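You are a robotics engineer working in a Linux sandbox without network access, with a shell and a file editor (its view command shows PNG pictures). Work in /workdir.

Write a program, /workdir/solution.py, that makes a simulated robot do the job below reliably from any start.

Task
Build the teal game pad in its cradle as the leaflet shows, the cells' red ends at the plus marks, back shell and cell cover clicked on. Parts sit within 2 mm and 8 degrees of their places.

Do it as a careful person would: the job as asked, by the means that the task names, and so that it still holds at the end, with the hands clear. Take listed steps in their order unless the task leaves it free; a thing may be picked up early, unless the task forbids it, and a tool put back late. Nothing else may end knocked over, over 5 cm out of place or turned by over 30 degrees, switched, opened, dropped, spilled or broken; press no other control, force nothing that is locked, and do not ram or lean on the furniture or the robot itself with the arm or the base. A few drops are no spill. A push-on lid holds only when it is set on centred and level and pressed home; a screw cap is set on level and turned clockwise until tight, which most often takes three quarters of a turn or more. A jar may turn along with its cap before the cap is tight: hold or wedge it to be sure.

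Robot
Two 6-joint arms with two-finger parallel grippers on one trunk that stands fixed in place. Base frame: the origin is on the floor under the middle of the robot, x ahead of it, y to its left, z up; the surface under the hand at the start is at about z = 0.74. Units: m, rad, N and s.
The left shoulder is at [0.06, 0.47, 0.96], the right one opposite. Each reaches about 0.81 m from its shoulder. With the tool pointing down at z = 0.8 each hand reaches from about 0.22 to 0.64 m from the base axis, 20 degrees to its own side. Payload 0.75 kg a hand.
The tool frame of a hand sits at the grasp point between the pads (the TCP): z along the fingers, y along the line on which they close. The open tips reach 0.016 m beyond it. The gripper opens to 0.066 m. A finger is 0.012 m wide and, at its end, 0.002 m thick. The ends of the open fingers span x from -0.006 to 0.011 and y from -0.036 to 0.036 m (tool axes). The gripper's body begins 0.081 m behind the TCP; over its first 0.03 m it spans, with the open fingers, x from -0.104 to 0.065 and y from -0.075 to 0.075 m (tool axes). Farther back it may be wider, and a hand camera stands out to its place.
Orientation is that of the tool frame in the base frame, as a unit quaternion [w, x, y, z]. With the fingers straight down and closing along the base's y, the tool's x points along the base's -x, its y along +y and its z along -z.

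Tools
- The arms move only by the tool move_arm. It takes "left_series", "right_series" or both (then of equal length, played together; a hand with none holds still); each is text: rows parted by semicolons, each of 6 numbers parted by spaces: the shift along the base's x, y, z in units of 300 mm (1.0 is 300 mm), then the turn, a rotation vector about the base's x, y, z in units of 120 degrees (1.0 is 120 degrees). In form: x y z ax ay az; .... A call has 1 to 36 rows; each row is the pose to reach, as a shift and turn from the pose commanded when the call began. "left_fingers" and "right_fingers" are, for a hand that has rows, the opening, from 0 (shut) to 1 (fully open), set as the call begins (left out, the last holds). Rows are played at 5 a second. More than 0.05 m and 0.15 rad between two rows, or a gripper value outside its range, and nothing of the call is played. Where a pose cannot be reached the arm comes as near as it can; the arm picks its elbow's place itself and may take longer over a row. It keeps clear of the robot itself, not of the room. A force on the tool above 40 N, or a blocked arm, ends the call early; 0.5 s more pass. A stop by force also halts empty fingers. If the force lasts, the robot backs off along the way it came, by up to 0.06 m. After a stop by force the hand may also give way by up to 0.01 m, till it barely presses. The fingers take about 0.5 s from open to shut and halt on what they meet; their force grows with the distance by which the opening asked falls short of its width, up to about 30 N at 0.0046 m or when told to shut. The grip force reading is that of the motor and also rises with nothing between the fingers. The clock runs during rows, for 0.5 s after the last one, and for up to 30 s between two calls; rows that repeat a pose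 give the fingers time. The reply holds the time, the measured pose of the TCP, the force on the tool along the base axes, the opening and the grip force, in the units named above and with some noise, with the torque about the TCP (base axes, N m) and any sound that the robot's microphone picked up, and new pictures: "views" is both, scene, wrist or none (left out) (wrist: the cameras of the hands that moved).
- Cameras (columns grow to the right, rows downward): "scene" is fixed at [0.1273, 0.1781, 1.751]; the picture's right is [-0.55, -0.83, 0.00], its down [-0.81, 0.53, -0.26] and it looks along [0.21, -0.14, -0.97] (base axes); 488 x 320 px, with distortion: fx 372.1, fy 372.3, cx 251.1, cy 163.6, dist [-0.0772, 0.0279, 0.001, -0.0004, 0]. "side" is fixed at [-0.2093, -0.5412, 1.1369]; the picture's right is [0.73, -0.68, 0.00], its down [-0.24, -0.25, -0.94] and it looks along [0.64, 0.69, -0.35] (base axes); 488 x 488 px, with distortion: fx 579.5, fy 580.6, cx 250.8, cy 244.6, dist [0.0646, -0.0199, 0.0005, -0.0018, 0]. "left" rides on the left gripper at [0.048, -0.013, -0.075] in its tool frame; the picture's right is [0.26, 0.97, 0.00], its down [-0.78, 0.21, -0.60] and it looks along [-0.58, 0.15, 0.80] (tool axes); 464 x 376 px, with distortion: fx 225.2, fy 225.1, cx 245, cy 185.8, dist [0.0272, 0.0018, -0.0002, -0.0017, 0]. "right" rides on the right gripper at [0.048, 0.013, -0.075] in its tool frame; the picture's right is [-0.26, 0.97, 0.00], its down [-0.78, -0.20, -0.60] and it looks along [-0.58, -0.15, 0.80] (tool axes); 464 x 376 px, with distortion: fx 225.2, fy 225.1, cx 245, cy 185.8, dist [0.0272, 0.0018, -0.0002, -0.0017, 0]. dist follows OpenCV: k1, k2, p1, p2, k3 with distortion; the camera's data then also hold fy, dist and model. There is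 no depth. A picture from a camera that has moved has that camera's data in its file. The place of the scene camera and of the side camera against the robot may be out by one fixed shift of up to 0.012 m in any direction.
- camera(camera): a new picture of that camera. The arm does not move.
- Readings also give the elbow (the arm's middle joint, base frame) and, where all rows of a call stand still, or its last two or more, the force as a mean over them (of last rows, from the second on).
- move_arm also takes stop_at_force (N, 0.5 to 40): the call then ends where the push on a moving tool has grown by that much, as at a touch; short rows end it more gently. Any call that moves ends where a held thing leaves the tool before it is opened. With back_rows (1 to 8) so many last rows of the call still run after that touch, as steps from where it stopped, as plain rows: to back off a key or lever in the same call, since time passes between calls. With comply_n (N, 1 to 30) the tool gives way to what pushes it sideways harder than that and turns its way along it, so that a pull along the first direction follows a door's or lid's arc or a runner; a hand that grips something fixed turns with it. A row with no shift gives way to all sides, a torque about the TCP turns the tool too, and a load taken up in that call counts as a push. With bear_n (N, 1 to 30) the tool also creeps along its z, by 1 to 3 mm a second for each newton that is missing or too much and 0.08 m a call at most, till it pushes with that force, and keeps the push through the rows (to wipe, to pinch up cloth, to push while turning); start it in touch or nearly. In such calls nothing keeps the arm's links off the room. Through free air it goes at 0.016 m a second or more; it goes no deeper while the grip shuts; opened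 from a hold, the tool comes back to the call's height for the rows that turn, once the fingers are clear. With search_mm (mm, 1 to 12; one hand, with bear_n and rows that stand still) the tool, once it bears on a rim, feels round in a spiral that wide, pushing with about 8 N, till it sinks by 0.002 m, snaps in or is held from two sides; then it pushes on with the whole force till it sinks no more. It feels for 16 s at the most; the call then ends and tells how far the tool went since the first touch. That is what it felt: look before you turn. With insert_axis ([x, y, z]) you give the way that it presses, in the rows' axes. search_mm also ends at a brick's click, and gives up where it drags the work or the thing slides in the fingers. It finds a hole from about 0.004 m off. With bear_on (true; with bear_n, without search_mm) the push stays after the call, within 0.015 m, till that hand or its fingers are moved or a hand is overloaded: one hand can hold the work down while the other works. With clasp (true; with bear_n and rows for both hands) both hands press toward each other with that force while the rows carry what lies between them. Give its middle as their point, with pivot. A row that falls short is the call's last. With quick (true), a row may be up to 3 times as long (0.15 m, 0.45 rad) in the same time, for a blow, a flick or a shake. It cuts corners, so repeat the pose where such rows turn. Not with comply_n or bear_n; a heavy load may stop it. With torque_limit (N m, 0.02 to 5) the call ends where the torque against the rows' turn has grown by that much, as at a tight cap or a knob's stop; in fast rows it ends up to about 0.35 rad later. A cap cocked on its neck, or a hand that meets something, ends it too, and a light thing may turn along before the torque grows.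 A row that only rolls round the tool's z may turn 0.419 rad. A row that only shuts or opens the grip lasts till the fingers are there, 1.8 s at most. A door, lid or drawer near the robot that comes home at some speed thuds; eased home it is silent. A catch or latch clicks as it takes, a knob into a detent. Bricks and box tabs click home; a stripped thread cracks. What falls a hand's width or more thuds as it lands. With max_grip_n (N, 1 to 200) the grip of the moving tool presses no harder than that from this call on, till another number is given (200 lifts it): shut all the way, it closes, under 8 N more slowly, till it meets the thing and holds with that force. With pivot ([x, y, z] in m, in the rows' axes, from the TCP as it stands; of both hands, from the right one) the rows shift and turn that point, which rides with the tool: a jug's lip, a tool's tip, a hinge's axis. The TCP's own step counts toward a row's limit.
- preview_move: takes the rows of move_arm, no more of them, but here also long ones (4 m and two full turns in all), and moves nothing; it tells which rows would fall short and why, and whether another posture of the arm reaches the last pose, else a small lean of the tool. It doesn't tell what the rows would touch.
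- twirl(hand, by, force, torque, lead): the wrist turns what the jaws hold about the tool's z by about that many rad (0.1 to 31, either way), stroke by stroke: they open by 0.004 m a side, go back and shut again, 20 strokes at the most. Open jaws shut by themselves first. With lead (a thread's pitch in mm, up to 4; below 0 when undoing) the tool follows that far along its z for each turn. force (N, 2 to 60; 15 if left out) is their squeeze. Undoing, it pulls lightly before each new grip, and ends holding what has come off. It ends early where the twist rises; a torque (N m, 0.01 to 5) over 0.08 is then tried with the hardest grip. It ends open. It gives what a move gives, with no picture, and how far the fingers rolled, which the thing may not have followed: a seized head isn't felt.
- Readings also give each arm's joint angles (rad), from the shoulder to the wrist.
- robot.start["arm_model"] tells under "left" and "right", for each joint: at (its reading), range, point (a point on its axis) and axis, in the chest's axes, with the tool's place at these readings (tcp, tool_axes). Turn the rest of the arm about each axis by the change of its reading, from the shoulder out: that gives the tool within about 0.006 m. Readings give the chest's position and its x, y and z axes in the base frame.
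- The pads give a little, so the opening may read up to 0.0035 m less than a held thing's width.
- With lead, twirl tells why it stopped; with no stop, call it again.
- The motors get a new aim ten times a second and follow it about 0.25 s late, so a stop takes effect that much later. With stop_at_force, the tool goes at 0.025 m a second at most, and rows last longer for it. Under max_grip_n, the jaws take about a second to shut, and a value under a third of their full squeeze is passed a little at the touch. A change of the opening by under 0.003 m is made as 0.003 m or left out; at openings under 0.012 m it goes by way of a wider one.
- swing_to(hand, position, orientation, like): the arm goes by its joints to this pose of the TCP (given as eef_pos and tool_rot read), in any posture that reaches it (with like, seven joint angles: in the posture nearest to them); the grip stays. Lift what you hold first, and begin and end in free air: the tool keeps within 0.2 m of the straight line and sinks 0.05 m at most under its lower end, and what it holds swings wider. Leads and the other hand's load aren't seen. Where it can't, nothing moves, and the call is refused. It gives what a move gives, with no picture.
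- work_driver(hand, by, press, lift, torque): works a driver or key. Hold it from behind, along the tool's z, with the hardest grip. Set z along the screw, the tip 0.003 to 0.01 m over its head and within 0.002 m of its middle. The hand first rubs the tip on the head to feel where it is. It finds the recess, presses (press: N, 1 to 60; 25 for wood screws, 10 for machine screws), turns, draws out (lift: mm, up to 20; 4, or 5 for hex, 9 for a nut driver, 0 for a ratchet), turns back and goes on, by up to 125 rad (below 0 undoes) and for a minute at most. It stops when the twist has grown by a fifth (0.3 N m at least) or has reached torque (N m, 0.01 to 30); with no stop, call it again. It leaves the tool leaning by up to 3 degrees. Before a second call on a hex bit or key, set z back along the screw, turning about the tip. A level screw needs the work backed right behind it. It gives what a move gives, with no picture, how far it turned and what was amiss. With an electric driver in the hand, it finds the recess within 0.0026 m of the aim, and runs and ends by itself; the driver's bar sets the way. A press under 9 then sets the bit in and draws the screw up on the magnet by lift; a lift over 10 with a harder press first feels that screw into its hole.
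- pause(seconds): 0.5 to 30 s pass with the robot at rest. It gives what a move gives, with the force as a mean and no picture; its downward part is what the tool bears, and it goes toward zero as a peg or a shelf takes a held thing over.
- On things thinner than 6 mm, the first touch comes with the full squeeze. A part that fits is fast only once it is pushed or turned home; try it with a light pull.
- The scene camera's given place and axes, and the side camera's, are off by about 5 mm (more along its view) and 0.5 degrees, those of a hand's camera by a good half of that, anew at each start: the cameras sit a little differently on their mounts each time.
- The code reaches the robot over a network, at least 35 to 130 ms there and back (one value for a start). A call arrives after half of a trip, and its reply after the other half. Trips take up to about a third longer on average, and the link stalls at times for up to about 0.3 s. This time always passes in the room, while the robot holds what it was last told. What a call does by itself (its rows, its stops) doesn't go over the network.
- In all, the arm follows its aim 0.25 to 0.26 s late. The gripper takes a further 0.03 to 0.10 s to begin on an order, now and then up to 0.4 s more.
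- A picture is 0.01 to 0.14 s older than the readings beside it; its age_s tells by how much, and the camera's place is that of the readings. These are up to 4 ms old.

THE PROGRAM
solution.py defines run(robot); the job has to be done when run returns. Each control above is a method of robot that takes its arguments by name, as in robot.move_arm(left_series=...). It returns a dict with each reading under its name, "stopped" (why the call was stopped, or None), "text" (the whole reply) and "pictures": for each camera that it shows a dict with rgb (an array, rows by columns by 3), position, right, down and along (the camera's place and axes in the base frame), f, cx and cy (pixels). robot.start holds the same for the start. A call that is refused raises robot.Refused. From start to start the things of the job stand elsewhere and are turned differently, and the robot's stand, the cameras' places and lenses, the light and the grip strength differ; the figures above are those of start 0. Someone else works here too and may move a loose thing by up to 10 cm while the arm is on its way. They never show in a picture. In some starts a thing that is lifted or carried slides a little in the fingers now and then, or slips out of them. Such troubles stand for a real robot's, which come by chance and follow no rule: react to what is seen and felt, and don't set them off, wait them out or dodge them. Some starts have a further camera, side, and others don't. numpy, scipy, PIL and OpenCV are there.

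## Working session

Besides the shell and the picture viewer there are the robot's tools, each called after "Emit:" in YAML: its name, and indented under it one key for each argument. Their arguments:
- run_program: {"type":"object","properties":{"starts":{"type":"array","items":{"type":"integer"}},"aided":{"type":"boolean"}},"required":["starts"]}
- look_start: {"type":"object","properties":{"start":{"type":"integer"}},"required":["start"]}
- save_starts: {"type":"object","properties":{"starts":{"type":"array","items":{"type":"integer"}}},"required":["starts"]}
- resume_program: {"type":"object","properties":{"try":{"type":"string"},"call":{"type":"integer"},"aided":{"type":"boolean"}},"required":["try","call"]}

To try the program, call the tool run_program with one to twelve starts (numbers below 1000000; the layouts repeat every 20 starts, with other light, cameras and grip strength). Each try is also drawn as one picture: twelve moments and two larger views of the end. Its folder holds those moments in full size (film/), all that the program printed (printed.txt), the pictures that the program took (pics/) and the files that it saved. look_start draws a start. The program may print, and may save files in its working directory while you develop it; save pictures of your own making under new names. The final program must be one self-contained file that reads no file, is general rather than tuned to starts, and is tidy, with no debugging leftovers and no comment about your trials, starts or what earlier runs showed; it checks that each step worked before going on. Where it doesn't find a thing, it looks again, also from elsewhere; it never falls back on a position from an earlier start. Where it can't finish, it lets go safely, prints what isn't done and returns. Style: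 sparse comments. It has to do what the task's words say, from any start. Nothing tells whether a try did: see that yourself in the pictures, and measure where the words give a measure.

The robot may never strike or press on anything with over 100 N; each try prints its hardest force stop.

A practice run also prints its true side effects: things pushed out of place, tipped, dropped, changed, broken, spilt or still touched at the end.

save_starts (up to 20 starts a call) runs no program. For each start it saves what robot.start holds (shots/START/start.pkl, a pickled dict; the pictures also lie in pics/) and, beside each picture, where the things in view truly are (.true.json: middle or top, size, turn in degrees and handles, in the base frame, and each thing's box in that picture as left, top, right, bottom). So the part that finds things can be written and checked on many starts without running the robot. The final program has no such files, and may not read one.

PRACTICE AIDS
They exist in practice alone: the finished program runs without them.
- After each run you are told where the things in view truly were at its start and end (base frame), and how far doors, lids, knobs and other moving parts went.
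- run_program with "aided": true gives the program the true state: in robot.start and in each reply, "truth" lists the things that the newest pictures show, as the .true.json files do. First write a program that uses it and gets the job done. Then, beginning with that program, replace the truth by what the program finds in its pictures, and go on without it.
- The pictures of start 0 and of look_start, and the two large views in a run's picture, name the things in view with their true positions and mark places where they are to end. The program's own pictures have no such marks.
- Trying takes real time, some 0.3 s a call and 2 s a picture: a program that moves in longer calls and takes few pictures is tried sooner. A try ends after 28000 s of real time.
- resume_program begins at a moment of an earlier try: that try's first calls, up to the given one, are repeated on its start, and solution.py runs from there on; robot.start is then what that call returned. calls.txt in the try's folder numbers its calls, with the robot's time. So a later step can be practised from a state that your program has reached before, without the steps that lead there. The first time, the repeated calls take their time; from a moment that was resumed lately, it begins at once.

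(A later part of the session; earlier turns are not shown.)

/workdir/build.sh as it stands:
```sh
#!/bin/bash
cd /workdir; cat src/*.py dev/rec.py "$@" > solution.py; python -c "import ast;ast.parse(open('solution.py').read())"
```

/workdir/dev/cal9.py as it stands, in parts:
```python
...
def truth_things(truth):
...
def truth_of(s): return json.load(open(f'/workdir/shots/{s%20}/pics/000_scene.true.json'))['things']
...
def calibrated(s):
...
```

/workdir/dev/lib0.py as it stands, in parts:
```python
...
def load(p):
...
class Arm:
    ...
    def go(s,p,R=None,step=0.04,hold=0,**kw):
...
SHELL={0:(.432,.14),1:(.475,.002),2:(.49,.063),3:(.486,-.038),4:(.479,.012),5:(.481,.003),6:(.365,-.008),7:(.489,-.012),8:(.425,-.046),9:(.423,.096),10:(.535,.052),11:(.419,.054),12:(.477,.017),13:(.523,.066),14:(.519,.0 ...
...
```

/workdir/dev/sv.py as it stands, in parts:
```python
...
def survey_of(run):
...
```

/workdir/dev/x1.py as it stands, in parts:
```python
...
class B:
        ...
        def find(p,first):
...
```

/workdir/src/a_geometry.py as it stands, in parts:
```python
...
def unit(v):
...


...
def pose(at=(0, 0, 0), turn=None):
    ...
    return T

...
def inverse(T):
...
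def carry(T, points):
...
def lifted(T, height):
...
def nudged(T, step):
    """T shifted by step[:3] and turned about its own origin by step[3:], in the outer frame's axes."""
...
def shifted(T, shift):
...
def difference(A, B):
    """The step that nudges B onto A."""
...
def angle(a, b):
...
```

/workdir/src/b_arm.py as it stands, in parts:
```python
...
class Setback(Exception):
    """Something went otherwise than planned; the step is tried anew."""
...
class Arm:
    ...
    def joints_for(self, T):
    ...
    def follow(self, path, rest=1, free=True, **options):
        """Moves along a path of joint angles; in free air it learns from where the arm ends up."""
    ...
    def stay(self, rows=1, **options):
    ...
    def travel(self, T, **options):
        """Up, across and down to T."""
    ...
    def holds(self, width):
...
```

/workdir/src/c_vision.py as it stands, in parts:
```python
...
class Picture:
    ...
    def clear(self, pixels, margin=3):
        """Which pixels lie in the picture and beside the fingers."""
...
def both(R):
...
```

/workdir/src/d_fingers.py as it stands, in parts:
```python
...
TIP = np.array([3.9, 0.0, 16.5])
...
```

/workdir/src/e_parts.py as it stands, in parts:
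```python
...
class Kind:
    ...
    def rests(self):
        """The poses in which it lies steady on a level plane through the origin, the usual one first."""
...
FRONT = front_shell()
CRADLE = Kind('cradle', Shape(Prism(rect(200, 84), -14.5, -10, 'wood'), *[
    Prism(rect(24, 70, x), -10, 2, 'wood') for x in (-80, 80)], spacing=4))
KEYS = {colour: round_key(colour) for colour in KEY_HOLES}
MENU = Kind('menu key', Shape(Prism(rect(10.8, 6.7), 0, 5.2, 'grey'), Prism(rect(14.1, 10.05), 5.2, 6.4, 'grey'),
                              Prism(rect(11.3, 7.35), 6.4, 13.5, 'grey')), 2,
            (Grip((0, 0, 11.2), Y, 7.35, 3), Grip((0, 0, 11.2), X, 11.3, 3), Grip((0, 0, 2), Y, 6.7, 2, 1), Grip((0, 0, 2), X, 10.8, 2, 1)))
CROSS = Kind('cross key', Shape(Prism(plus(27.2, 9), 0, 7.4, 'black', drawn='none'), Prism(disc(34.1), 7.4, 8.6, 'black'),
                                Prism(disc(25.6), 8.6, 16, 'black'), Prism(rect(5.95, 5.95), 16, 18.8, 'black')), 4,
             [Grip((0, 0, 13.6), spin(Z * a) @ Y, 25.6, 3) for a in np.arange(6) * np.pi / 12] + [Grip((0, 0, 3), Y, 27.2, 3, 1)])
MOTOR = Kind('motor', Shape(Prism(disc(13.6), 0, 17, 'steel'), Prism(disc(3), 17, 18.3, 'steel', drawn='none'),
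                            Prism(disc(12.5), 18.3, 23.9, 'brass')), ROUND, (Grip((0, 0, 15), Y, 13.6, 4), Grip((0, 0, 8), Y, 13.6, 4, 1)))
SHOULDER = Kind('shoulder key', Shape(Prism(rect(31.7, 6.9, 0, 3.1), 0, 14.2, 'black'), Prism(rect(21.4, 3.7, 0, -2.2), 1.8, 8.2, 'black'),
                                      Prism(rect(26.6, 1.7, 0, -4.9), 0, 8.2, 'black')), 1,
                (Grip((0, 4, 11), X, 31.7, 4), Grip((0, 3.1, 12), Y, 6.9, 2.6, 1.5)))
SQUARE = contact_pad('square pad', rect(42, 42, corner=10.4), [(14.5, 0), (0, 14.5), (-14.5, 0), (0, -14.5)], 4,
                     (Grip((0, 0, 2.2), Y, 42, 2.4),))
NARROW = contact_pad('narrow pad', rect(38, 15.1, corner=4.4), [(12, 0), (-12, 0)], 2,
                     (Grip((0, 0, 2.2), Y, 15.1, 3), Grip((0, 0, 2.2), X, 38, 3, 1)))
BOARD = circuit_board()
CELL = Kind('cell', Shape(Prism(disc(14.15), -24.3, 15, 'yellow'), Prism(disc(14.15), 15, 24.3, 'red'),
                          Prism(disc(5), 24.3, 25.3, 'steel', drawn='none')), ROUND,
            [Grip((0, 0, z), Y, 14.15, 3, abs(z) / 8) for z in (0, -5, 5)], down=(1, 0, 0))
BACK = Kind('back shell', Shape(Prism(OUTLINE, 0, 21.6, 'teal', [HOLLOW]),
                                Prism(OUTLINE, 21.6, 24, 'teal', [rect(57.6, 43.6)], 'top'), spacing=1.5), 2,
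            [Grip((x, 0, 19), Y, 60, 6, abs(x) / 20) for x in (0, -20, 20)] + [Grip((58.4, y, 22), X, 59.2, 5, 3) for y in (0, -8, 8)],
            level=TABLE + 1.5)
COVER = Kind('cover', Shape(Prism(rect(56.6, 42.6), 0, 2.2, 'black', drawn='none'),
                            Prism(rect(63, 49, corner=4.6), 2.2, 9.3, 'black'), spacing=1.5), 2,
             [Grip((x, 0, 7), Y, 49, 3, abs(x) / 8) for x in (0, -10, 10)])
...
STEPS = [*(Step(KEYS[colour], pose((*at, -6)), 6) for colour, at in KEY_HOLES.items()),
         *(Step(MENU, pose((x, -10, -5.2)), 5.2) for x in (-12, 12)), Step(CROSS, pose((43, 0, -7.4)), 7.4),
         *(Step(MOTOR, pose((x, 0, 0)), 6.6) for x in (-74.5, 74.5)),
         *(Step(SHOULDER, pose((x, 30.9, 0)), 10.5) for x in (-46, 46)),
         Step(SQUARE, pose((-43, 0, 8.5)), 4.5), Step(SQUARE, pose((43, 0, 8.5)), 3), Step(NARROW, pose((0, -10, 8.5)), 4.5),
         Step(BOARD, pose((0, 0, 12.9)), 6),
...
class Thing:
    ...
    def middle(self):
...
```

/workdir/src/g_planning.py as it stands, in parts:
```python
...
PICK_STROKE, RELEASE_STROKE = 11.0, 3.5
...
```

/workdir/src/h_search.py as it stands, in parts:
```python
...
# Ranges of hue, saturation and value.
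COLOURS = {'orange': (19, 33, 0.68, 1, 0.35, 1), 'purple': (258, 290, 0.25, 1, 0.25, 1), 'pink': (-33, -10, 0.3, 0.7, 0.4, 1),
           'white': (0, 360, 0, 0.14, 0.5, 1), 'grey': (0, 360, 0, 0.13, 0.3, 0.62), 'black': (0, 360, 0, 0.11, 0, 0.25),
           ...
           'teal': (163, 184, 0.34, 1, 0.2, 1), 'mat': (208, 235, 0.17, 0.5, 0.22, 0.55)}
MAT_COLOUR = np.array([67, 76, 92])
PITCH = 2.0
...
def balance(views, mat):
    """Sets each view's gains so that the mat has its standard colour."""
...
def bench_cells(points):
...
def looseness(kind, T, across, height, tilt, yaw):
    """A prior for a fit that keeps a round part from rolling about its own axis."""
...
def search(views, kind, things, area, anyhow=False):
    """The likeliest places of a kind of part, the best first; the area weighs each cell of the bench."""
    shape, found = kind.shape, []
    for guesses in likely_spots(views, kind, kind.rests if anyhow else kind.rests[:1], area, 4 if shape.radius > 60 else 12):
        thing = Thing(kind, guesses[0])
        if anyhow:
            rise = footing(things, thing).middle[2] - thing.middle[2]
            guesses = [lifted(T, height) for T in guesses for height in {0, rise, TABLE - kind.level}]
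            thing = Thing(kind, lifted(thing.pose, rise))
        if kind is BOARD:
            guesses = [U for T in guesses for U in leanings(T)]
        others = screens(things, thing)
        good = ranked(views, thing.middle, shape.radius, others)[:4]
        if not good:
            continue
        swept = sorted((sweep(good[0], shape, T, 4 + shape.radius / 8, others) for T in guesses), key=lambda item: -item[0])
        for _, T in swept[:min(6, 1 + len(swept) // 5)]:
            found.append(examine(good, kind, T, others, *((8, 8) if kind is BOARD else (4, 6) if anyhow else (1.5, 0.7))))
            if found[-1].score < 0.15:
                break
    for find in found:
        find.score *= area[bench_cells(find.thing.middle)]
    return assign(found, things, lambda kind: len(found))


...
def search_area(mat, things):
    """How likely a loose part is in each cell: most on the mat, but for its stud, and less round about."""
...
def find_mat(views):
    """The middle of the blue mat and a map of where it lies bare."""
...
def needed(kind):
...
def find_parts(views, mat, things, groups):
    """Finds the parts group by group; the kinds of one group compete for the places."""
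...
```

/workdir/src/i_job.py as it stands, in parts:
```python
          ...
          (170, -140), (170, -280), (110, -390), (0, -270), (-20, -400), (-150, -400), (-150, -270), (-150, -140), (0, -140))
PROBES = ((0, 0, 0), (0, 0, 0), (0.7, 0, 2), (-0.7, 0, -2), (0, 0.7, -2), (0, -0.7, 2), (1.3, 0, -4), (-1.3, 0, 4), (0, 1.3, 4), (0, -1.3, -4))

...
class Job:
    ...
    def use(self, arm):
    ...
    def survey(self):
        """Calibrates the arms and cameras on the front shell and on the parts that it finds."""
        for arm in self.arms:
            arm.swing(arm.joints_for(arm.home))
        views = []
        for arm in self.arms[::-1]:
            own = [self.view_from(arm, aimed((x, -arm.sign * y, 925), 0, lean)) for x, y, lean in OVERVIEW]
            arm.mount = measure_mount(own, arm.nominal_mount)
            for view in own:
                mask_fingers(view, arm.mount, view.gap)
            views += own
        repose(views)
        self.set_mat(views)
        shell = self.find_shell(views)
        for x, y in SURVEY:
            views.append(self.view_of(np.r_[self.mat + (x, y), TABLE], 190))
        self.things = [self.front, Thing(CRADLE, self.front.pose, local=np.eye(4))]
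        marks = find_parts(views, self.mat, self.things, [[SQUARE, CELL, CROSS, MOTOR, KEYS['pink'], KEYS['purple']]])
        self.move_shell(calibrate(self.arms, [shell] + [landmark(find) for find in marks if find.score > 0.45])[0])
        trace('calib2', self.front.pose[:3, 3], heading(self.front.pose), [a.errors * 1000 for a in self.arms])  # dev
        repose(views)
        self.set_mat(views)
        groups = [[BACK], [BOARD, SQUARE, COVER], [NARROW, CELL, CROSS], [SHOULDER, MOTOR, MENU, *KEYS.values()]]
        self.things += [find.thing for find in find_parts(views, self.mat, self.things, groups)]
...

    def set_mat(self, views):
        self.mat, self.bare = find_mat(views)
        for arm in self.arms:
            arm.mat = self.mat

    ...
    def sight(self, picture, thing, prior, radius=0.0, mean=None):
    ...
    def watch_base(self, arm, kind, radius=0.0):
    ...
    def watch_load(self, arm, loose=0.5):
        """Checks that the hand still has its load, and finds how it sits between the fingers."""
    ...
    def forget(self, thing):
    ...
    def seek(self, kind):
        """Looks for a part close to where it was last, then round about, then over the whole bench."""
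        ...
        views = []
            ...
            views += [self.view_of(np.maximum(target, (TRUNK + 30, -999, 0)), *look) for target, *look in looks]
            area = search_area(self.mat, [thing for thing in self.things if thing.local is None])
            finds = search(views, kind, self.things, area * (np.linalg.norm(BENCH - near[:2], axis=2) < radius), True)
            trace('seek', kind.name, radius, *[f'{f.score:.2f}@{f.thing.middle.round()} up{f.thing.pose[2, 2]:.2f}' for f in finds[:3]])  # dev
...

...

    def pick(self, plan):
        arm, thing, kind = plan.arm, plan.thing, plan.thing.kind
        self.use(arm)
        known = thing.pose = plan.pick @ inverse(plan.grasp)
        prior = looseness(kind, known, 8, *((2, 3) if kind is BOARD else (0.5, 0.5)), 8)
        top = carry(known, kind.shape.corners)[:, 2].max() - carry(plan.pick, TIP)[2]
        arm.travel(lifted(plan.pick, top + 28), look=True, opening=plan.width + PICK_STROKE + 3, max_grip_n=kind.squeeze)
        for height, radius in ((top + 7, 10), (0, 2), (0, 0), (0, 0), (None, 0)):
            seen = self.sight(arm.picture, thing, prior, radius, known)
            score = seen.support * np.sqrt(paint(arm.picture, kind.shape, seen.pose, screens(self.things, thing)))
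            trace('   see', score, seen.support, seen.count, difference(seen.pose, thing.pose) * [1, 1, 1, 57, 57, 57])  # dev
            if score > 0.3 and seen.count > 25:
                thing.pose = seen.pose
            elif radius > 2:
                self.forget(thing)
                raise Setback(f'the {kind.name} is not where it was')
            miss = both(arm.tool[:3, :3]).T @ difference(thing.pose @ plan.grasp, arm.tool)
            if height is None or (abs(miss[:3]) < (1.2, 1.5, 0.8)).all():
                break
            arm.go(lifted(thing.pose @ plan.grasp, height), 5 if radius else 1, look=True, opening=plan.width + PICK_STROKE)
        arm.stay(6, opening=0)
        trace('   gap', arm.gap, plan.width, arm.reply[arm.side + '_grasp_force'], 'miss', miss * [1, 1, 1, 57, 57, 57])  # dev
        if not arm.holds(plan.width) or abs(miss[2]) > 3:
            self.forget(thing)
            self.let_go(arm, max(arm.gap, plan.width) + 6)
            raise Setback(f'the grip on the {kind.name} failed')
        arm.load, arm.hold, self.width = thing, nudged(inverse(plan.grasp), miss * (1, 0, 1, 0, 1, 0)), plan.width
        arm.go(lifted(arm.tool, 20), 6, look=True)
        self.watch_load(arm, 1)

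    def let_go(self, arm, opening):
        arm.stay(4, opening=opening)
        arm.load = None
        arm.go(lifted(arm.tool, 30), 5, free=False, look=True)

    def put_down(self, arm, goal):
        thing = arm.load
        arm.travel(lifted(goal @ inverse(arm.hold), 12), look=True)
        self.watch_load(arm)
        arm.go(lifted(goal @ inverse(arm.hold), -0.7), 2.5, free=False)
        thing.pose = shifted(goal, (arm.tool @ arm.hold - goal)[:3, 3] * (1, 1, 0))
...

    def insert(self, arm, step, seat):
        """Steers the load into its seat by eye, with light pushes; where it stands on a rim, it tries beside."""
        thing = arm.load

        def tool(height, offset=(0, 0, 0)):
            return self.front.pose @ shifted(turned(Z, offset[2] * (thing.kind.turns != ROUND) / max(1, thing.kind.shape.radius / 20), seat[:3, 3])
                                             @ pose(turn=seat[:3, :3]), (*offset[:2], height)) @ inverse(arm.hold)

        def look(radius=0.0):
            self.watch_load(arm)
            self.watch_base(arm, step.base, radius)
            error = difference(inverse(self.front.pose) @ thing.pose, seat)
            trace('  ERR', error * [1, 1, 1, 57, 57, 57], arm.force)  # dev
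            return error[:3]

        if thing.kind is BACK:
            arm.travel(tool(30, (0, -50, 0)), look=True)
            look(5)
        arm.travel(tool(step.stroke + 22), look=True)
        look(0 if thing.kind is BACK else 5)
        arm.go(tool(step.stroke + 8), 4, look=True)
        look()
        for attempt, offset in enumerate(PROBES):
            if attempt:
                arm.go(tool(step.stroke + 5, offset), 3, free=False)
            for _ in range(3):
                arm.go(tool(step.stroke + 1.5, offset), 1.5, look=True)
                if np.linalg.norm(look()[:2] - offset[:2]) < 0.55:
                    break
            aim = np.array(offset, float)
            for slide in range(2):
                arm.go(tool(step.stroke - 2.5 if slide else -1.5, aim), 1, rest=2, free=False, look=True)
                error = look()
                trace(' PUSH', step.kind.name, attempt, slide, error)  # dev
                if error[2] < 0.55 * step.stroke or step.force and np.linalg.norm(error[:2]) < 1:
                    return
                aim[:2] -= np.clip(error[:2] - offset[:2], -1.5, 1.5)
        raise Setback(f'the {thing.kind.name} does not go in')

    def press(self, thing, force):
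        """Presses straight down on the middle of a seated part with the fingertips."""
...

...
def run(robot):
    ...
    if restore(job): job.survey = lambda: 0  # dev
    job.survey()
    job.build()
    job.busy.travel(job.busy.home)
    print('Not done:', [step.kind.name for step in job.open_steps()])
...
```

```bash
cd /workdir && cat dev/t41.py && cat dev/det.py && cat dev/cal9.py && grep -E "STEP|PUSH|SETBACK|seek|CHECK" runs/013_start46/trace.txt | cut -c1-150 | tail -60
```

```text
exec(open('/workdir/dev/sv.py').read().split("if __name__")[0]);_o=ortho
exec(open('/workdir/dev/cal9.py').read().split("if __name__")[0])
K={k.name:k for k in KINDS.values()};AL=sum((pickle.load(open(f'/workdir/tmp/all{s}.pkl','rb')) for s in(24,31)),[]);D={}
def take(V,things,mat):
    balance(V,mat)
    for t in things:
        sh=t.kind.shape
        for p in ranked(V,t.middle,sh.radius,[])[:4]:
            g=fit(p,sh,t.pose,doubt(1.5,1,.3,1.5),(2,1.5,1))
            if g.support<.55: continue
            P,N,num=sh.skin;eye=carry(inverse(g.pose),p.pose[:3,3]);k=np.flatnonzero((N@g.pose[2,:3]>.8));k=k[~sh.hides(P[k]+.7*N[k],eye)]
            uv=p.pixels(carry(g.pose,P[k]));k,uv=k[p.clear(uv)],uv[p.clear(uv)]
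            if len(k)<10: continue
            hsv=p.colours(uv);names=np.array([x.colour for x in sh.prisms])[num[k]-1]
            for n in set(names):
                if (names==n).sum()>30 and not(n=='black' and t.kind in(SQUARE,NARROW,BOARD)):
                    h=hsv[names==n].copy();h[:,0]=(h[:,0]+60)%360-60;D.setdefault(n,[]).append(np.median(h,0))
    for p in V:
        pts=np.c_[mat+np.random.uniform(-1,1,(400,2))*(180,300),np.full(400,740)];uv=p.pixels(pts);ok=p.clear(uv)&(unit(p.pose[:3,3]-pts)[:,2]>.75)
        if ok.sum()>20: h=p.colours(uv[ok]);h=h[(abs(h[:,0]-220)<40)];D.setdefault('mat',[]).extend(h[:10])
for s in RUNS9:
    arms,V,S=calibrated(s);V=[p for p in V if p.tag in('survey','shell')]
    take(V,[Thing(K[kn],T) for s_,kn,sc,T,sel in AL if s_==s and sel and sc>.5],S[:2,3]+(0,-8))
A,V,S,T=survey_of('013_start46');take(V,T[2:]+[Thing(COVER,turned(Z,55,(268,195,740)))],S['mat']);print([v.gain for v in V[::8]])
for n,v in D.items():
    v=np.array(v);print(f'{n:8s}{len(v):5d}',*[np.percentile(v[:,k],(2,10,50,90,98)).round(2 if k else 0) for k in range(3)])
exec(open('/workdir/dev/cal9.py').read().split("if __name__")[0])
ALL=[]
def detect(s,verbose=True):
    arms,V,S=calibrated(s);V=[p for p in V if p.tag in('survey','shell')];truth=truth_things(truth_of(s))
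    t0=time.time();mid,bare=find_mat(V);things=[Thing(FRONT,S),Thing(CRADLE,S)]
    d=BENCH-mid;area=(BENCH[...,0]>180)&(d[...,0]<195+110)&(d[...,1]<320+55)&(d[...,1]>-320-160)
    print('start',s,'mat',mid)
    for k in ORDER:
        t=time.time();n=sum(st.kind is k for st in STEPS)
        free=area.copy()
        for th in things: free[bench_cells(carry(th.pose,th.kind.shape.skin[0]))]=0
        r=search(V,k,things,free,754. if k in(SQUARE,NARROW) else TABLE,count=4 if k.shape.radius>60 else 12)
        ALL.extend((s,k.name,sc,th.pose,i<n) for i,(sc,th) in enumerate(r) if sc>.25)
        things+=[th for _,th in r[:n]];tr=[th for th in truth if th.kind is k]
        def e(th): return min([np.linalg.norm(th.middle-o.middle) for o in tr]+[999])
        ok=not any(min([np.linalg.norm(o.middle-th.middle) for _,th in r[:n]]+[99])>14 for o in tr) and len(r)>=n and r[n-1][0]>.5 and (len(r)==n or r[n][0]<r[n-1][0]-.15)
        if not ok: print(f'  {k.name:13s}',' '.join(f'{sc:.2f}({e(th):.0f})'+('|' if i==n-1 else '') for i,(sc,th) in enumerate(r[:n+2])),f'{time.time()-t:.1f}s',
          'MISSED' if any(min([np.linalg.norm(o.middle-th.middle) for _,th in r[:n]]+[99])>14 for o in tr) else '')
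    return V,things
def plot(V,things,truth=(),box=(150,780,-520,520),s=1.5):
    im=ortho(V,box,748,s);px=lambda P:np.c_[(box[3]-P[:,1])*s,(box[1]-P[:,0])*s].astype(np.int32)
    for t in things:
        cv2.polylines(im,[cv2.convexHull(px(carry(t.pose,t.kind.shape.corners)))],1,(0,0,255));cv2.putText(im,t.kind.name[:6],px(t.middle[None])[0]+(8,-8),0,.4,(0,255,255))
    for t in truth: cv2.drawMarker(im,px(t.middle[None])[0],(0,255,0),0,7)
    return im
if __name__=='__main__':
    ims=[]
    for s in eval(sys.argv[1]): ims.append(plot(*detect(s),truth_things(truth_of(s))))
    tile(ims[:2],1);pickle.dump(ALL,open(f'/workdir/tmp/all{s}.pkl','wb'))
exec(open('/workdir/dev/logs.py').read())
sys.path.insert(0,'/workdir/dev')
from lib0 import SHELL
def truth_things(truth):
    out=[]
    for t in truth:
        n=t['name'];c=np.array(t['centre'])*1000
        k=next((KEYS[c_] for c_ in KEYS if c_ in n and 'round' in n),None) or next((v for w,v in dict(menu=MENU,cross=CROSS,motor=MOTOR,shoulder=SHOULDER,square=SQUARE,narrow=NARROW,cell=CELL,board=BOARD).items() if w in n),None)
        if k is None: continue
        T=turned(Z,t['yaw'],c)@turned(Y,90) if k is CELL else turned(Z,t['yaw'],c)@pose(-k.shape.middle)
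        out.append(Thing(k,T))
    return out
def truth_of(s): return json.load(open(f'/workdir/shots/{s%20}/pics/000_scene.true.json'))['things']
RUNS9=(20,21,22,23,24,25,26,28,29,31)
def calibrated(s):
    arms,V=loadrun(f'009_start{s}');f=f'/workdir/tmp/cal9_{s}.pkl'
    import os
    if os.path.exists(f):
        S,c=pickle.load(open(f,'rb'))
        for k,a in arms.items(): a.mount,a.errors=c[k]
    else:
        OUT=pickle.load(open('/workdir/tmp/cal.pkl','rb'));ss=[]
        for k,a in arms.items(): a.mount=measure_mount([p for p in V if p.side==k and p.tag=='survey'],a.nominal_mount)
        for p in V: mask_fingers(p,p.arm.mount,p.gap);p.pose=p.arm.tool_at(p.q)@p.arm.mount
        for o in OUT[s]:
            p=V[o['j']]
            if o['sc']>.5: ss.append(fit(p,FRONT.shape,p.pose@o['T'],doubt(30,30,10,10),(1.5,1,.8)))
        S,=calibrate(list(arms.values()),[(turned(Z,-90,np.r_[np.array(SHELL[s%20])*1000,754.6]),doubt(30,.5,.1,2),ss)])
        pickle.dump((S,{k:(a.mount,a.errors) for k,a in arms.items()}),open(f,'wb'))
    for p in V: mask_fingers(p,p.arm.mount,p.gap);p.pose=p.arm.tool_at(p.q)@p.arm.mount
    return arms,V,S
def ortho(V,box=(130,780,-520,520),z=742,s=1):
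    xs,ys=np.arange(box[1],box[0],-1/s),np.arange(box[3],box[2],-1/s);G=np.stack([*np.meshgrid(xs,ys,indexing='ij'),np.full((len(xs),len(ys)),z)],-1)
    acc=np.zeros(G.shape);W=np.zeros(G.shape[:2])
    for p in V:
        uv=p.pixels(G);d=G-p.pose[:3,3];n=np.linalg.norm(d,axis=2);w=p.clear(uv)*(carry(inverse(p.pose),G)[...,2]>30)*(-d[...,2]/n**3*1e5)**4
        acc+=w[...,None]*sample(p.smooth,uv);W+=w
    return (acc/np.maximum(W,1e-12)[...,None])[...,::-1].astype(np.uint8)
if __name__=='__main__':
    ims=[]
    for s in RUNS9:
        arms,V,S=calibrated(s);print(s,S[:3,3],round(heading(S),1))
        if s in(20,23,26,28): ims.append(ortho(V,s=.9))
    tile(ims,2)
[48] STEP pink key right 4.33 seat lean 24.03 24.03 [201.62  22.44 747.22] width 10.9
[59]  PUSH pink key 0 0 [-1.69  1.02  6.25]
[60]  PUSH pink key 0 1 [-1.37  0.67  5.95]
[65]  PUSH pink key 1 0 [-1.08  0.75  5.79]
[66]  PUSH pink key 1 1 [-0.71  0.67  5.34]
[71]  PUSH pink key 2 0 [ 0.06 -0.08  3.85]
[72]  PUSH pink key 2 1 [0.68 0.27 3.37]
[76]  PUSH pink key 3 0 [-1.15  0.96  5.56]
[77]  PUSH pink key 3 1 [-1.14  0.92  5.54]
[82]  PUSH pink key 4 0 [-0.88  1.38  5.24]
[83]  PUSH pink key 4 1 [-0.9   1.3   5.22]
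[88]  PUSH pink key 5 0 [-0.76 -1.1   5.27]
[89]  PUSH pink key 5 1 [-0.65 -1.14  5.06]
[94]  PUSH pink key 6 0 [ 0.6  -0.25  3.2 ]
[96]  CHECK pink key 0.71 50 [ 0.13 -0.07  0.94  1.33  1.21 -0.  ]
[96] STEP orange key right 3.34 relay lean 5.99 6.0 [ 424.13 -149.28  747.03] width 10.9
[106] STEP orange key left 0.25 seat lean 0.0 0.15 [303.93   3.78 747.25] width 10.9
[109] SETBACK the orange key is not where it was
[111] seek orange key 60 0.69@[302.   1. 747.] up1.00
[111] STEP orange key left 0.23 seat lean 1.46 0.15 [302.08   1.26 747.28] width 10.9
[121]  PUSH orange key 0 0 [ 0.16 -0.06 -0.31]
[123]  CHECK orange key 0.74 85 [ 0.12 -0.17  0.5   0.73 -0.27 -0.  ]
[123] STEP purple key left 0.8 seat lean 0.06 0.45 [450.45  80.08 749.24] width 10.9
[124] SETBACK the purple key is not where it was
[126] seek purple key 60 0.72@[451.  81. 748.] up1.00
[126] STEP purple key left 0.78 seat lean 0.61 0.45 [451.09  80.59 748.3 ] width 10.9
[137]  PUSH purple key 0 0 [ 0.02 -0.12 -0.98]
[139]  CHECK purple key 0.61 76 [-0.05 -0.21 -0.09  1.24 -0.57 -0.  ]
[139] STEP white key right 1.61 seat lean 12.03 12.14 [ 374.36 -143.17  746.96] width 10.9
[151]  PUSH white key 0 0 [ 0.15  0.08 -0.36]
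[153]  CHECK white key 0.81 56 [ 0.28  0.09 -0.47  0.68  1.28  0.  ]
[153] STEP menu key right 4.77 relay lean 18.15 18.0 [ 229.54 -323.45  746.4 ] width 11.3
[154] SETBACK the menu key is not where it was
[154] STEP menu key right 4.94 seat lean 18.14 18.13 [ 227.54 -240.68  746.41] width 7.35
[155] SETBACK the menu key is not where it was
[157] seek menu key 60 0.80@[ 227. -241.  747.] up1.00 0.00@[ 271. -283.  747.] up0.30
[157] STEP menu key right 4.88 seat lean 16.5 18.13 [ 227.44 -240.81  746.84] width 7.35
[158] SETBACK the menu key is not where it was
[160] seek menu key 60 0.72@[ 227. -241.  748.] up-1.00 0.00@[ 283. -277.  749.] up0.41
[160] STEP menu key left inf seat lean 175.81 0.14 [ 227.37 -240.86  748.25] width 7.35
[160] SETBACK the menu key cannot be reached
[160] STEP menu key left inf seat lean 175.81 0.14 [ 227.37 -240.86  748.25] width 7.35
[160] SETBACK the menu key cannot be reached
[160] STEP menu key left inf seat lean 175.81 0.14 [ 227.37 -240.86  748.25] width 7.35
[160] SETBACK the menu key cannot be reached
```

```bash
cd /workdir && python - <<'E'
import re
s=open('src/h_search.py').read()
a=s.index("COLOURS = {");b=s.index("MAT_COLOUR")
s=s[:a]+"""COLOURS = {'orange': (19, 30, 0.55, 1, 0.35, 2), 'purple': (262, 286, 0.22, 1, 0.25, 1), 'pink': (-30, -14, 0.3, 0.65, 0.4, 2),
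           'white': (0, 360, 0, 0.14, 0.52, 2), 'grey': (0, 360, 0, 0.1, 0.3, 0.72), 'black': (0, 360, 0, 0.12, 0, 0.33),
           'brass': (36, 54, 0.48, 1, 0.22, 2), 'yellow': (45, 54, 0.55, 1, 0.35, 2), 'red': (-8, 12, 0.5, 1, 0.25, 2),
           'green': (115, 148, 0.2, 1, 0.15, 0.5), 'holder': (0, 360, 0, 0.2, 0.42, 2), 'pad': (0, 360, 0, 0.13, 0.48, 2),
           'teal': (170, 182, 0.4, 1, 0.2, 1), 'mat': (211, 230, 0.17, 0.36, 0.2, 0.48)}
"""+s[b:]
open('src/h_search.py','w').write(s)
E
cat > dev/det.py <<'E'
exec(open('/workdir/dev/sv.py').read().split("if __name__")[0]);_o=ortho
exec(open('/workdir/dev/cal9.py').read().split("if __name__")[0])
LOG=[]
def trace(*a):
    if a[0]=='found': LOG.append(a[1:])
GROUPS=[[BACK], [BOARD, SQUARE, COVER], [NARROW, CELL, CROSS], [SHOULDER, MOTOR, MENU, *KEYS.values()]]
def detect(s):
    if isinstance(s,int):
        arms,V,S=calibrated(s);V=[p for p in V if p.tag in('survey','shell')]
    else:
        arms,V,S,_=survey_of(s);S=S['front'];s=int(s.split('start')[1])
    truth=truth_things(truth_of(s));t0=time.time()
    balance(V,np.array([500,0]));mid,bare=find_mat(V);balance(V,mid);things=[Thing(FRONT,S),Thing(CRADLE,S)]
    LOG.clear();F=find_parts(V,mid,things,GROUPS)
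    print('start',s,'mat',mid-S[:2,3],round(time.time()-t0),'s')
    for k in sum(GROUPS,[]):
        r=[f for f in F if f.thing.kind is k];tr=[t for t in truth if t.kind is k]
        missed=any(min([np.linalg.norm(o.middle-f.thing.middle) for f in r]+[99])>14 for o in tr)
        if missed or len(r)<needed(k) or min(f.score for f in r)<.5: print('   ',*[l for l in LOG if l[0]==k.name][0],'MISSED '+str([t.middle.round() for t in tr]) if missed else '')
    return V,things+[f.thing for f in F]
if __name__=='__main__':
    for s in eval(sys.argv[1]): detect(s)
E
(python dev/det.py "[20,21,22,23,'013_start46']" > tmp/d1.txt &  python dev/det.py "[24,25,26,28,29,31]" > tmp/d2.txt; wait); cat tmp/d1.txt tmp/d2.txt
```

```text
start 20 mat [-3.23 -2.37] 22 s
    narrow pad 0.42*@[449 290 755] 0.31@[632  97 757] 
    cross key 0.49*@[ 311 -259  748] 
start 21 mat [-5.05 -0.71] 17 s
    back shell 0.47*@[590  -8 753] 
    narrow pad 0.45*@[515 142 755] 0.36@[411 315 752] 0.26@[684 205 752] 
    menu key 0.65*@[ 333 -108  746] 0.61@[ 602 -200  746] 0.49*@[288 -28 748] 0.32@[ 645 -314  743] 
    orange key MISSED [array([ 294., -371.,  747.])]
start 22 mat [-3.64 -1.97] 19 s
    square pad 0.51*@[460 239 755] 0.40*@[590 271 755] 0.39@[466 305 755] MISSED [array([468., 304., 756.]), array([461., 238., 756.])]
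    narrow pad 0.40*@[454 306 756] 0.38@[454 187 754] MISSED [array([456., 186., 756.])]
    menu key 0.64*@[298 -43 745] 0.50*@[ 328 -283  749] 0.48@[ 520 -290  747] 0.48@[478 322 744] MISSED [array([299., -43., 747.]), array([ 520., -290.,  747.])]
    white key 0.36@[ 329 -282  748] 0.35*@[445 193 747] 0.32@[482 320 746] MISSED [array([ 326., -286.,  747.])]
start 23 mat [-3.75 -0.23] 18 s
    square pad 0.58*@[476 214 755] 0.49*@[492 150 755] 0.37@[571 265 756] 
    shoulder key 0.69*@[ 567 -212  747] 0.46*@[ 303 -304  747] 0.28@[ 473 -516  746] 0.26@[217 102 747] 
    white key 0.53@[ 505 -216  747] 0.46@[ 375 -143  746] 0.29*@[612 314 745] MISSED [array([ 441., -432.,  747.])]
start 46 mat [-3.06  0.72] 23 s
    square pad 0.47*@[362 203 756] 0.38*@[362 269 757] 
    menu key 0.68*@[ 228 -241  746] 0.41@[ 374 -143  748] 0.34*@[ 230 -323  746] 0.32@[571 225 749] 
start 24 mat [-3.87 -0.67] 23 s
    back shell 0.45*@[578  -2 754] 
start 25 mat [-4.46 -1.84] 19 s
    cover 0.49*@[362 221 744] 0.34@[ 742 -140  745] 
    menu key 0.64*@[ 552 -230  745] 0.51@[ 660 -298  748] 0.46*@[ 596 -319  746] 0.32@[ 644 -311  744] 
start 26 mat [-3.62 -0.21] 17 s
    square pad 0.66*@[364 205 755] 0.45*@[362 270 756] 
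    menu key 0.59*@[ 229 -241  745] 0.46*@[569 272 748] 0.40@[ 376 -143  745] 0.31@[573 195 748] MISSED [array([ 226., -242.,  747.]), array([ 228., -325.,  747.])]
start 28 mat [-4.33 -0.14] 18 s
    cross key 0.29*@[ 697 -259  748] 
    orange key 0.29*@[ 271 -517  747] MISSED [array([ 396., -388.,  747.])]
start 29 mat [-3.65 -0.93] 18 s
    square pad 0.70*@[424 290 756] 0.42*@[431 356 756] 
    menu key 0.57*@[ 560 -111  746] 0.48*@[421 -96 745] 0.42@[350  54 746] 0.31@[612 478 744] 
start 31 mat [-4.63 -0.72] 20 s
    square pad 0.65*@[430 318 755] 0.47*@[428 252 755] 0.29@[313 251 754] 
    cover 0.33*@[ 669 -171  746] 0.30@[311 284 744] 0.28@[182  72 743] 
    shoulder key 0.59*@[ 463 -137  746] 0.25*@[284 283 746] MISSED [array([ 306., -330.,  747.]), array([ 461., -130.,  747.])]
```

```bash
cd /workdir && python - <<'E'
s=open('src/i_job.py').read()
a=s.index("    def pick(self, plan):");b=s.index("    def let_go(")
s=s[:a]+'''    def pick(self, plan):
        arm, thing, kind = plan.arm, plan.thing, plan.thing.kind
        self.use(arm)
        known = thing.pose = plan.pick @ inverse(plan.grasp)
        prior = looseness(kind, known, 8, *((2, 3) if kind is BOARD else (0.5, 0.5)), 8)
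        top = carry(known, kind.shape.corners)[:, 2].max() - carry(plan.pick, TIP)[2]

        def look(radius):
            seen = self.sight(arm.picture, thing, prior, radius, known)
            trace('   see', seen.support, seen.count, difference(seen.pose, thing.pose) * [1, 1, 1, 57, 57, 57])  # dev
            if seen.support > 0.4 and seen.count > 25:
                thing.pose = seen.pose
            elif radius > 2:
                self.forget(thing)
                raise Setback(f'the {kind.name} is not where it was')
            return both(arm.tool[:3, :3]).T @ difference(thing.pose @ plan.grasp, arm.tool)

        arm.travel(lifted(plan.pick, top + 28), look=True, opening=plan.width + PICK_STROKE + 3, max_grip_n=kind.squeeze)
        look(10)
        for attempt in range(4):
            if attempt:
                arm.go(lifted(arm.tool, top + 14), 3, look=True)
                look(2)
            for height in (top + 8, top + 2.5, 0):
                arm.go(lifted(thing.pose @ plan.grasp, height), 4 if height > top + 5 else 1.5, free=height > 0, look=True,
                       opening=plan.width + PICK_STROKE)
                miss = look(2 * (height > top + 5))
            if (abs(miss[:3]) < np.array([1.3, 1.6, 0.9]) * (1 + attempt / 4)).all():
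                break
            trace('   miss', miss)  # dev
        arm.stay(6, opening=0)
        trace('   gap', arm.gap, plan.width, arm.reply[arm.side + '_grasp_force'], 'miss', miss * [1, 1, 1, 57, 57, 57])  # dev
        if not arm.holds(plan.width) or abs(miss[2]) > 3:
            self.forget(thing)
            self.let_go(arm, max(arm.gap, plan.width) + 6)
            raise Setback(f'the grip on the {kind.name} failed')
        arm.load, arm.hold, self.width = thing, nudged(inverse(plan.grasp), miss * (1, 0, 1, 0, 1, 0)), plan.width
        arm.go(lifted(arm.tool, 20), 6, look=True)
        self.watch_load(arm, 1)

'''+s[b:]
a=s.index("    def insert(self");b=s.index("    def press(")
s=s[:a]+'''    def insert(self, arm, step, seat):
        """Steers the load into its seat by eye; where it lands on a rim, it is wiggled under a light push."""
        thing = arm.load
        outward = unit((carry(self.front.pose, seat[:3, 3]) - arm.shoulder) * (1, 1, 0))
        across = np.cross(Z, outward)

        def tool(height, shift=0):
            return shifted(self.front.pose @ seat @ inverse(arm.hold), Z * height + shift)

        def look(radius=0.0, why=''):
            self.watch_load(arm)
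            self.watch_base(arm, step.base, radius)
            error = difference(thing.pose, self.front.pose @ seat)
            trace('  ERR' if not why else ' ' + why, thing.kind.name, np.r_[error[:3] @ np.c_[outward, across, Z], error[3:] * 57], arm.force)  # dev
            return error[2]

        if thing.kind is BACK:
            arm.travel(tool(30, -50 * X), look=True)
            look(5)
        arm.travel(tool(step.stroke + 22), look=True)
        look(0 if thing.kind is BACK else 5)
        for attempt in range(8):
            if attempt:
                arm.go(tool(step.stroke + 13), 3, look=True)
                look()
            shift = -0.3 * outward + (0, 0, 0.6, -0.6)[attempt % 4] * across
            for height in (9, 5, 1.5):
                arm.go(tool(step.stroke + height, shift), 4 if height > 5 else 1.5, look=True)
                look()
            arm.go(tool(step.stroke - 2.5, shift), 1, rest=2, free=False, look=True)
            if look(0, 'LAND') > step.stroke - 1.4:
                phase = np.arange(1, 31) / 30
                sways = np.outer(2 * phase, outward) + np.outer(2 * np.sin(10 * np.pi * phase), across) - np.outer(2 * phase, Z)
                arm.follow([arm.joints_for(tool(step.stroke - 2.5, shift + sway)) for sway in sways], free=False, look=True)
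                if look(0, 'WIGGLE') > step.stroke - 1.4 and not step.force:
                    continue
            arm.go(tool(-1), 1, rest=2, free=False, look=True)
            look(0, 'HOME')
            return
        raise Setback(f'the {thing.kind.name} does not go in')

'''+s[b:]
s=s.replace('''        self.mat, self.bare = find_mat(views)
''','''        balance(views, self.arms[0].mat)
        self.mat, self.bare = find_mat(views)
''')
s=s.replace('''        self.things = [self.front, Thing(CRADLE''','''        balance(views, self.mat)
        self.things = [self.front, Thing(CRADLE''')
s=s.replace('''            area = search_area(self.mat, [thing for thing in self.things if thing.local is None])
''','''            balance(views, self.mat)
            area = search_area(self.mat, [thing for thing in self.things if thing.local is None])
''')
a=s.index("PROBES = ");b=s.index("\n",a)
s=s[:a]+s[b+1:]
s=s.replace("    job.survey()\n","    job.survey()\n    skip_steps()  # dev\n")
open('src/i_job.py','w').write(s)
s=open('src/h_search.py').read()
s=s.replace('''        find.score *= area[bench_cells(find.thing.middle)]
''','''        upright = angle(find.thing.pose[2, :3], kind.rests[0][2, :3]) < 35 or kind is CELL
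        find.score *= area[bench_cells(find.thing.middle)] * (1 if upright else 0.85)
''')
open('src/h_search.py','w').write(s)
E
cat >> dev/rec.py <<'E'
def skip_steps():
    n = int(os.getcwd().split('_start')[-1].split('_')[0])
    if 100 <= n < 200: del STEPS[:6]
    if 200 <= n < 300: del STEPS[:14]
E
./build.sh; python - <<'E'
exec(open('/workdir/dev/eng.py').read())
sys.path.insert(0,'/workdir/dev')
from lib0 import SHELL
for s in range(20):
    T=json.load(open(f'/workdir/shots/{s}/pics/000_scene.true.json'))['things']
    b=[t for t in T if 'board' in t['name']]
    print(s,SHELL[s],[(t['centre'],t['yaw'],t.get('tilt')) for t in b])
E
```

```text
0 (0.432, 0.14) [([0.55, 0.371, 0.759], -96.0, 6)]
1 (0.475, 0.002) [([0.396, 0.3, 0.746], -144.0, 0)]
2 (0.49, 0.063) [([0.595, 0.268, 0.751], -164.0, 4)]
3 (0.486, -0.038) [([0.571, 0.25, 0.757], -113.0, 10)]
4 (0.479, 0.012) [([0.639, 0.218, 0.754], 43.0, 6)]
5 (0.481, 0.003) [([0.371, 0.26, 0.757], -49.0, 9)]
6 (0.365, -0.008) [([0.468, 0.166, 0.757], 83.0, 28)]
7 (0.489, -0.012) [([0.358, 0.111, 0.756], 71.0, 9)]
8 (0.425, -0.046) [([0.295, 0.076, 0.754], 118.0, 7)]
9 (0.423, 0.096) [([0.377, 0.326, 0.75], 84.0, 8)]
10 (0.535, 0.052) [([0.693, 0.26, 0.756], -88.0, 25)]
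11 (0.419, 0.054) [([0.306, 0.264, 0.757], 28.0, 0)]
12 (0.477, 0.017) [([0.302, 0.209, 0.746], 103.0, 0)]
13 (0.523, 0.066) [([0.432, -0.021, 0.755], -107.0, 8)]
14 (0.519, 0.06) [([0.645, 0.252, 0.758], 47.0, 5)]
15 (0.424, 0.09) [([0.576, 0.326, 0.746], -92.0, 0)]
16 (0.49, 0.07) [([0.638, 0.253, 0.75], -20.0, 3)]
17 (0.442, 0.104) [([0.32, 0.215, 0.755], -54.0, 8)]
18 (0.487, 0.009) [([0.411, 0.181, 0.746], -90.0, 0)]
19 (0.478, -0.052) [([0.366, 0.018, 0.757], 99.0, 12)]
```

```bash
cd /workdir && python - <<'E'
s=open('dev/rec.py').read()
a=s.index("def skip_steps")
s=s[:a]+'''def skip_steps():
    n = int(os.getcwd().split('_start')[-1].split('_')[0])
    first = {1: 6, 2: 14}.get(n // 100, 0)
    Job.open_steps = lambda self: [step for step in STEPS[first:] if not any(thing.step is step for thing in self.things)]
'''
open('dev/rec.py','w').write(s)
E
./build.sh
```

```text
(no output)
```

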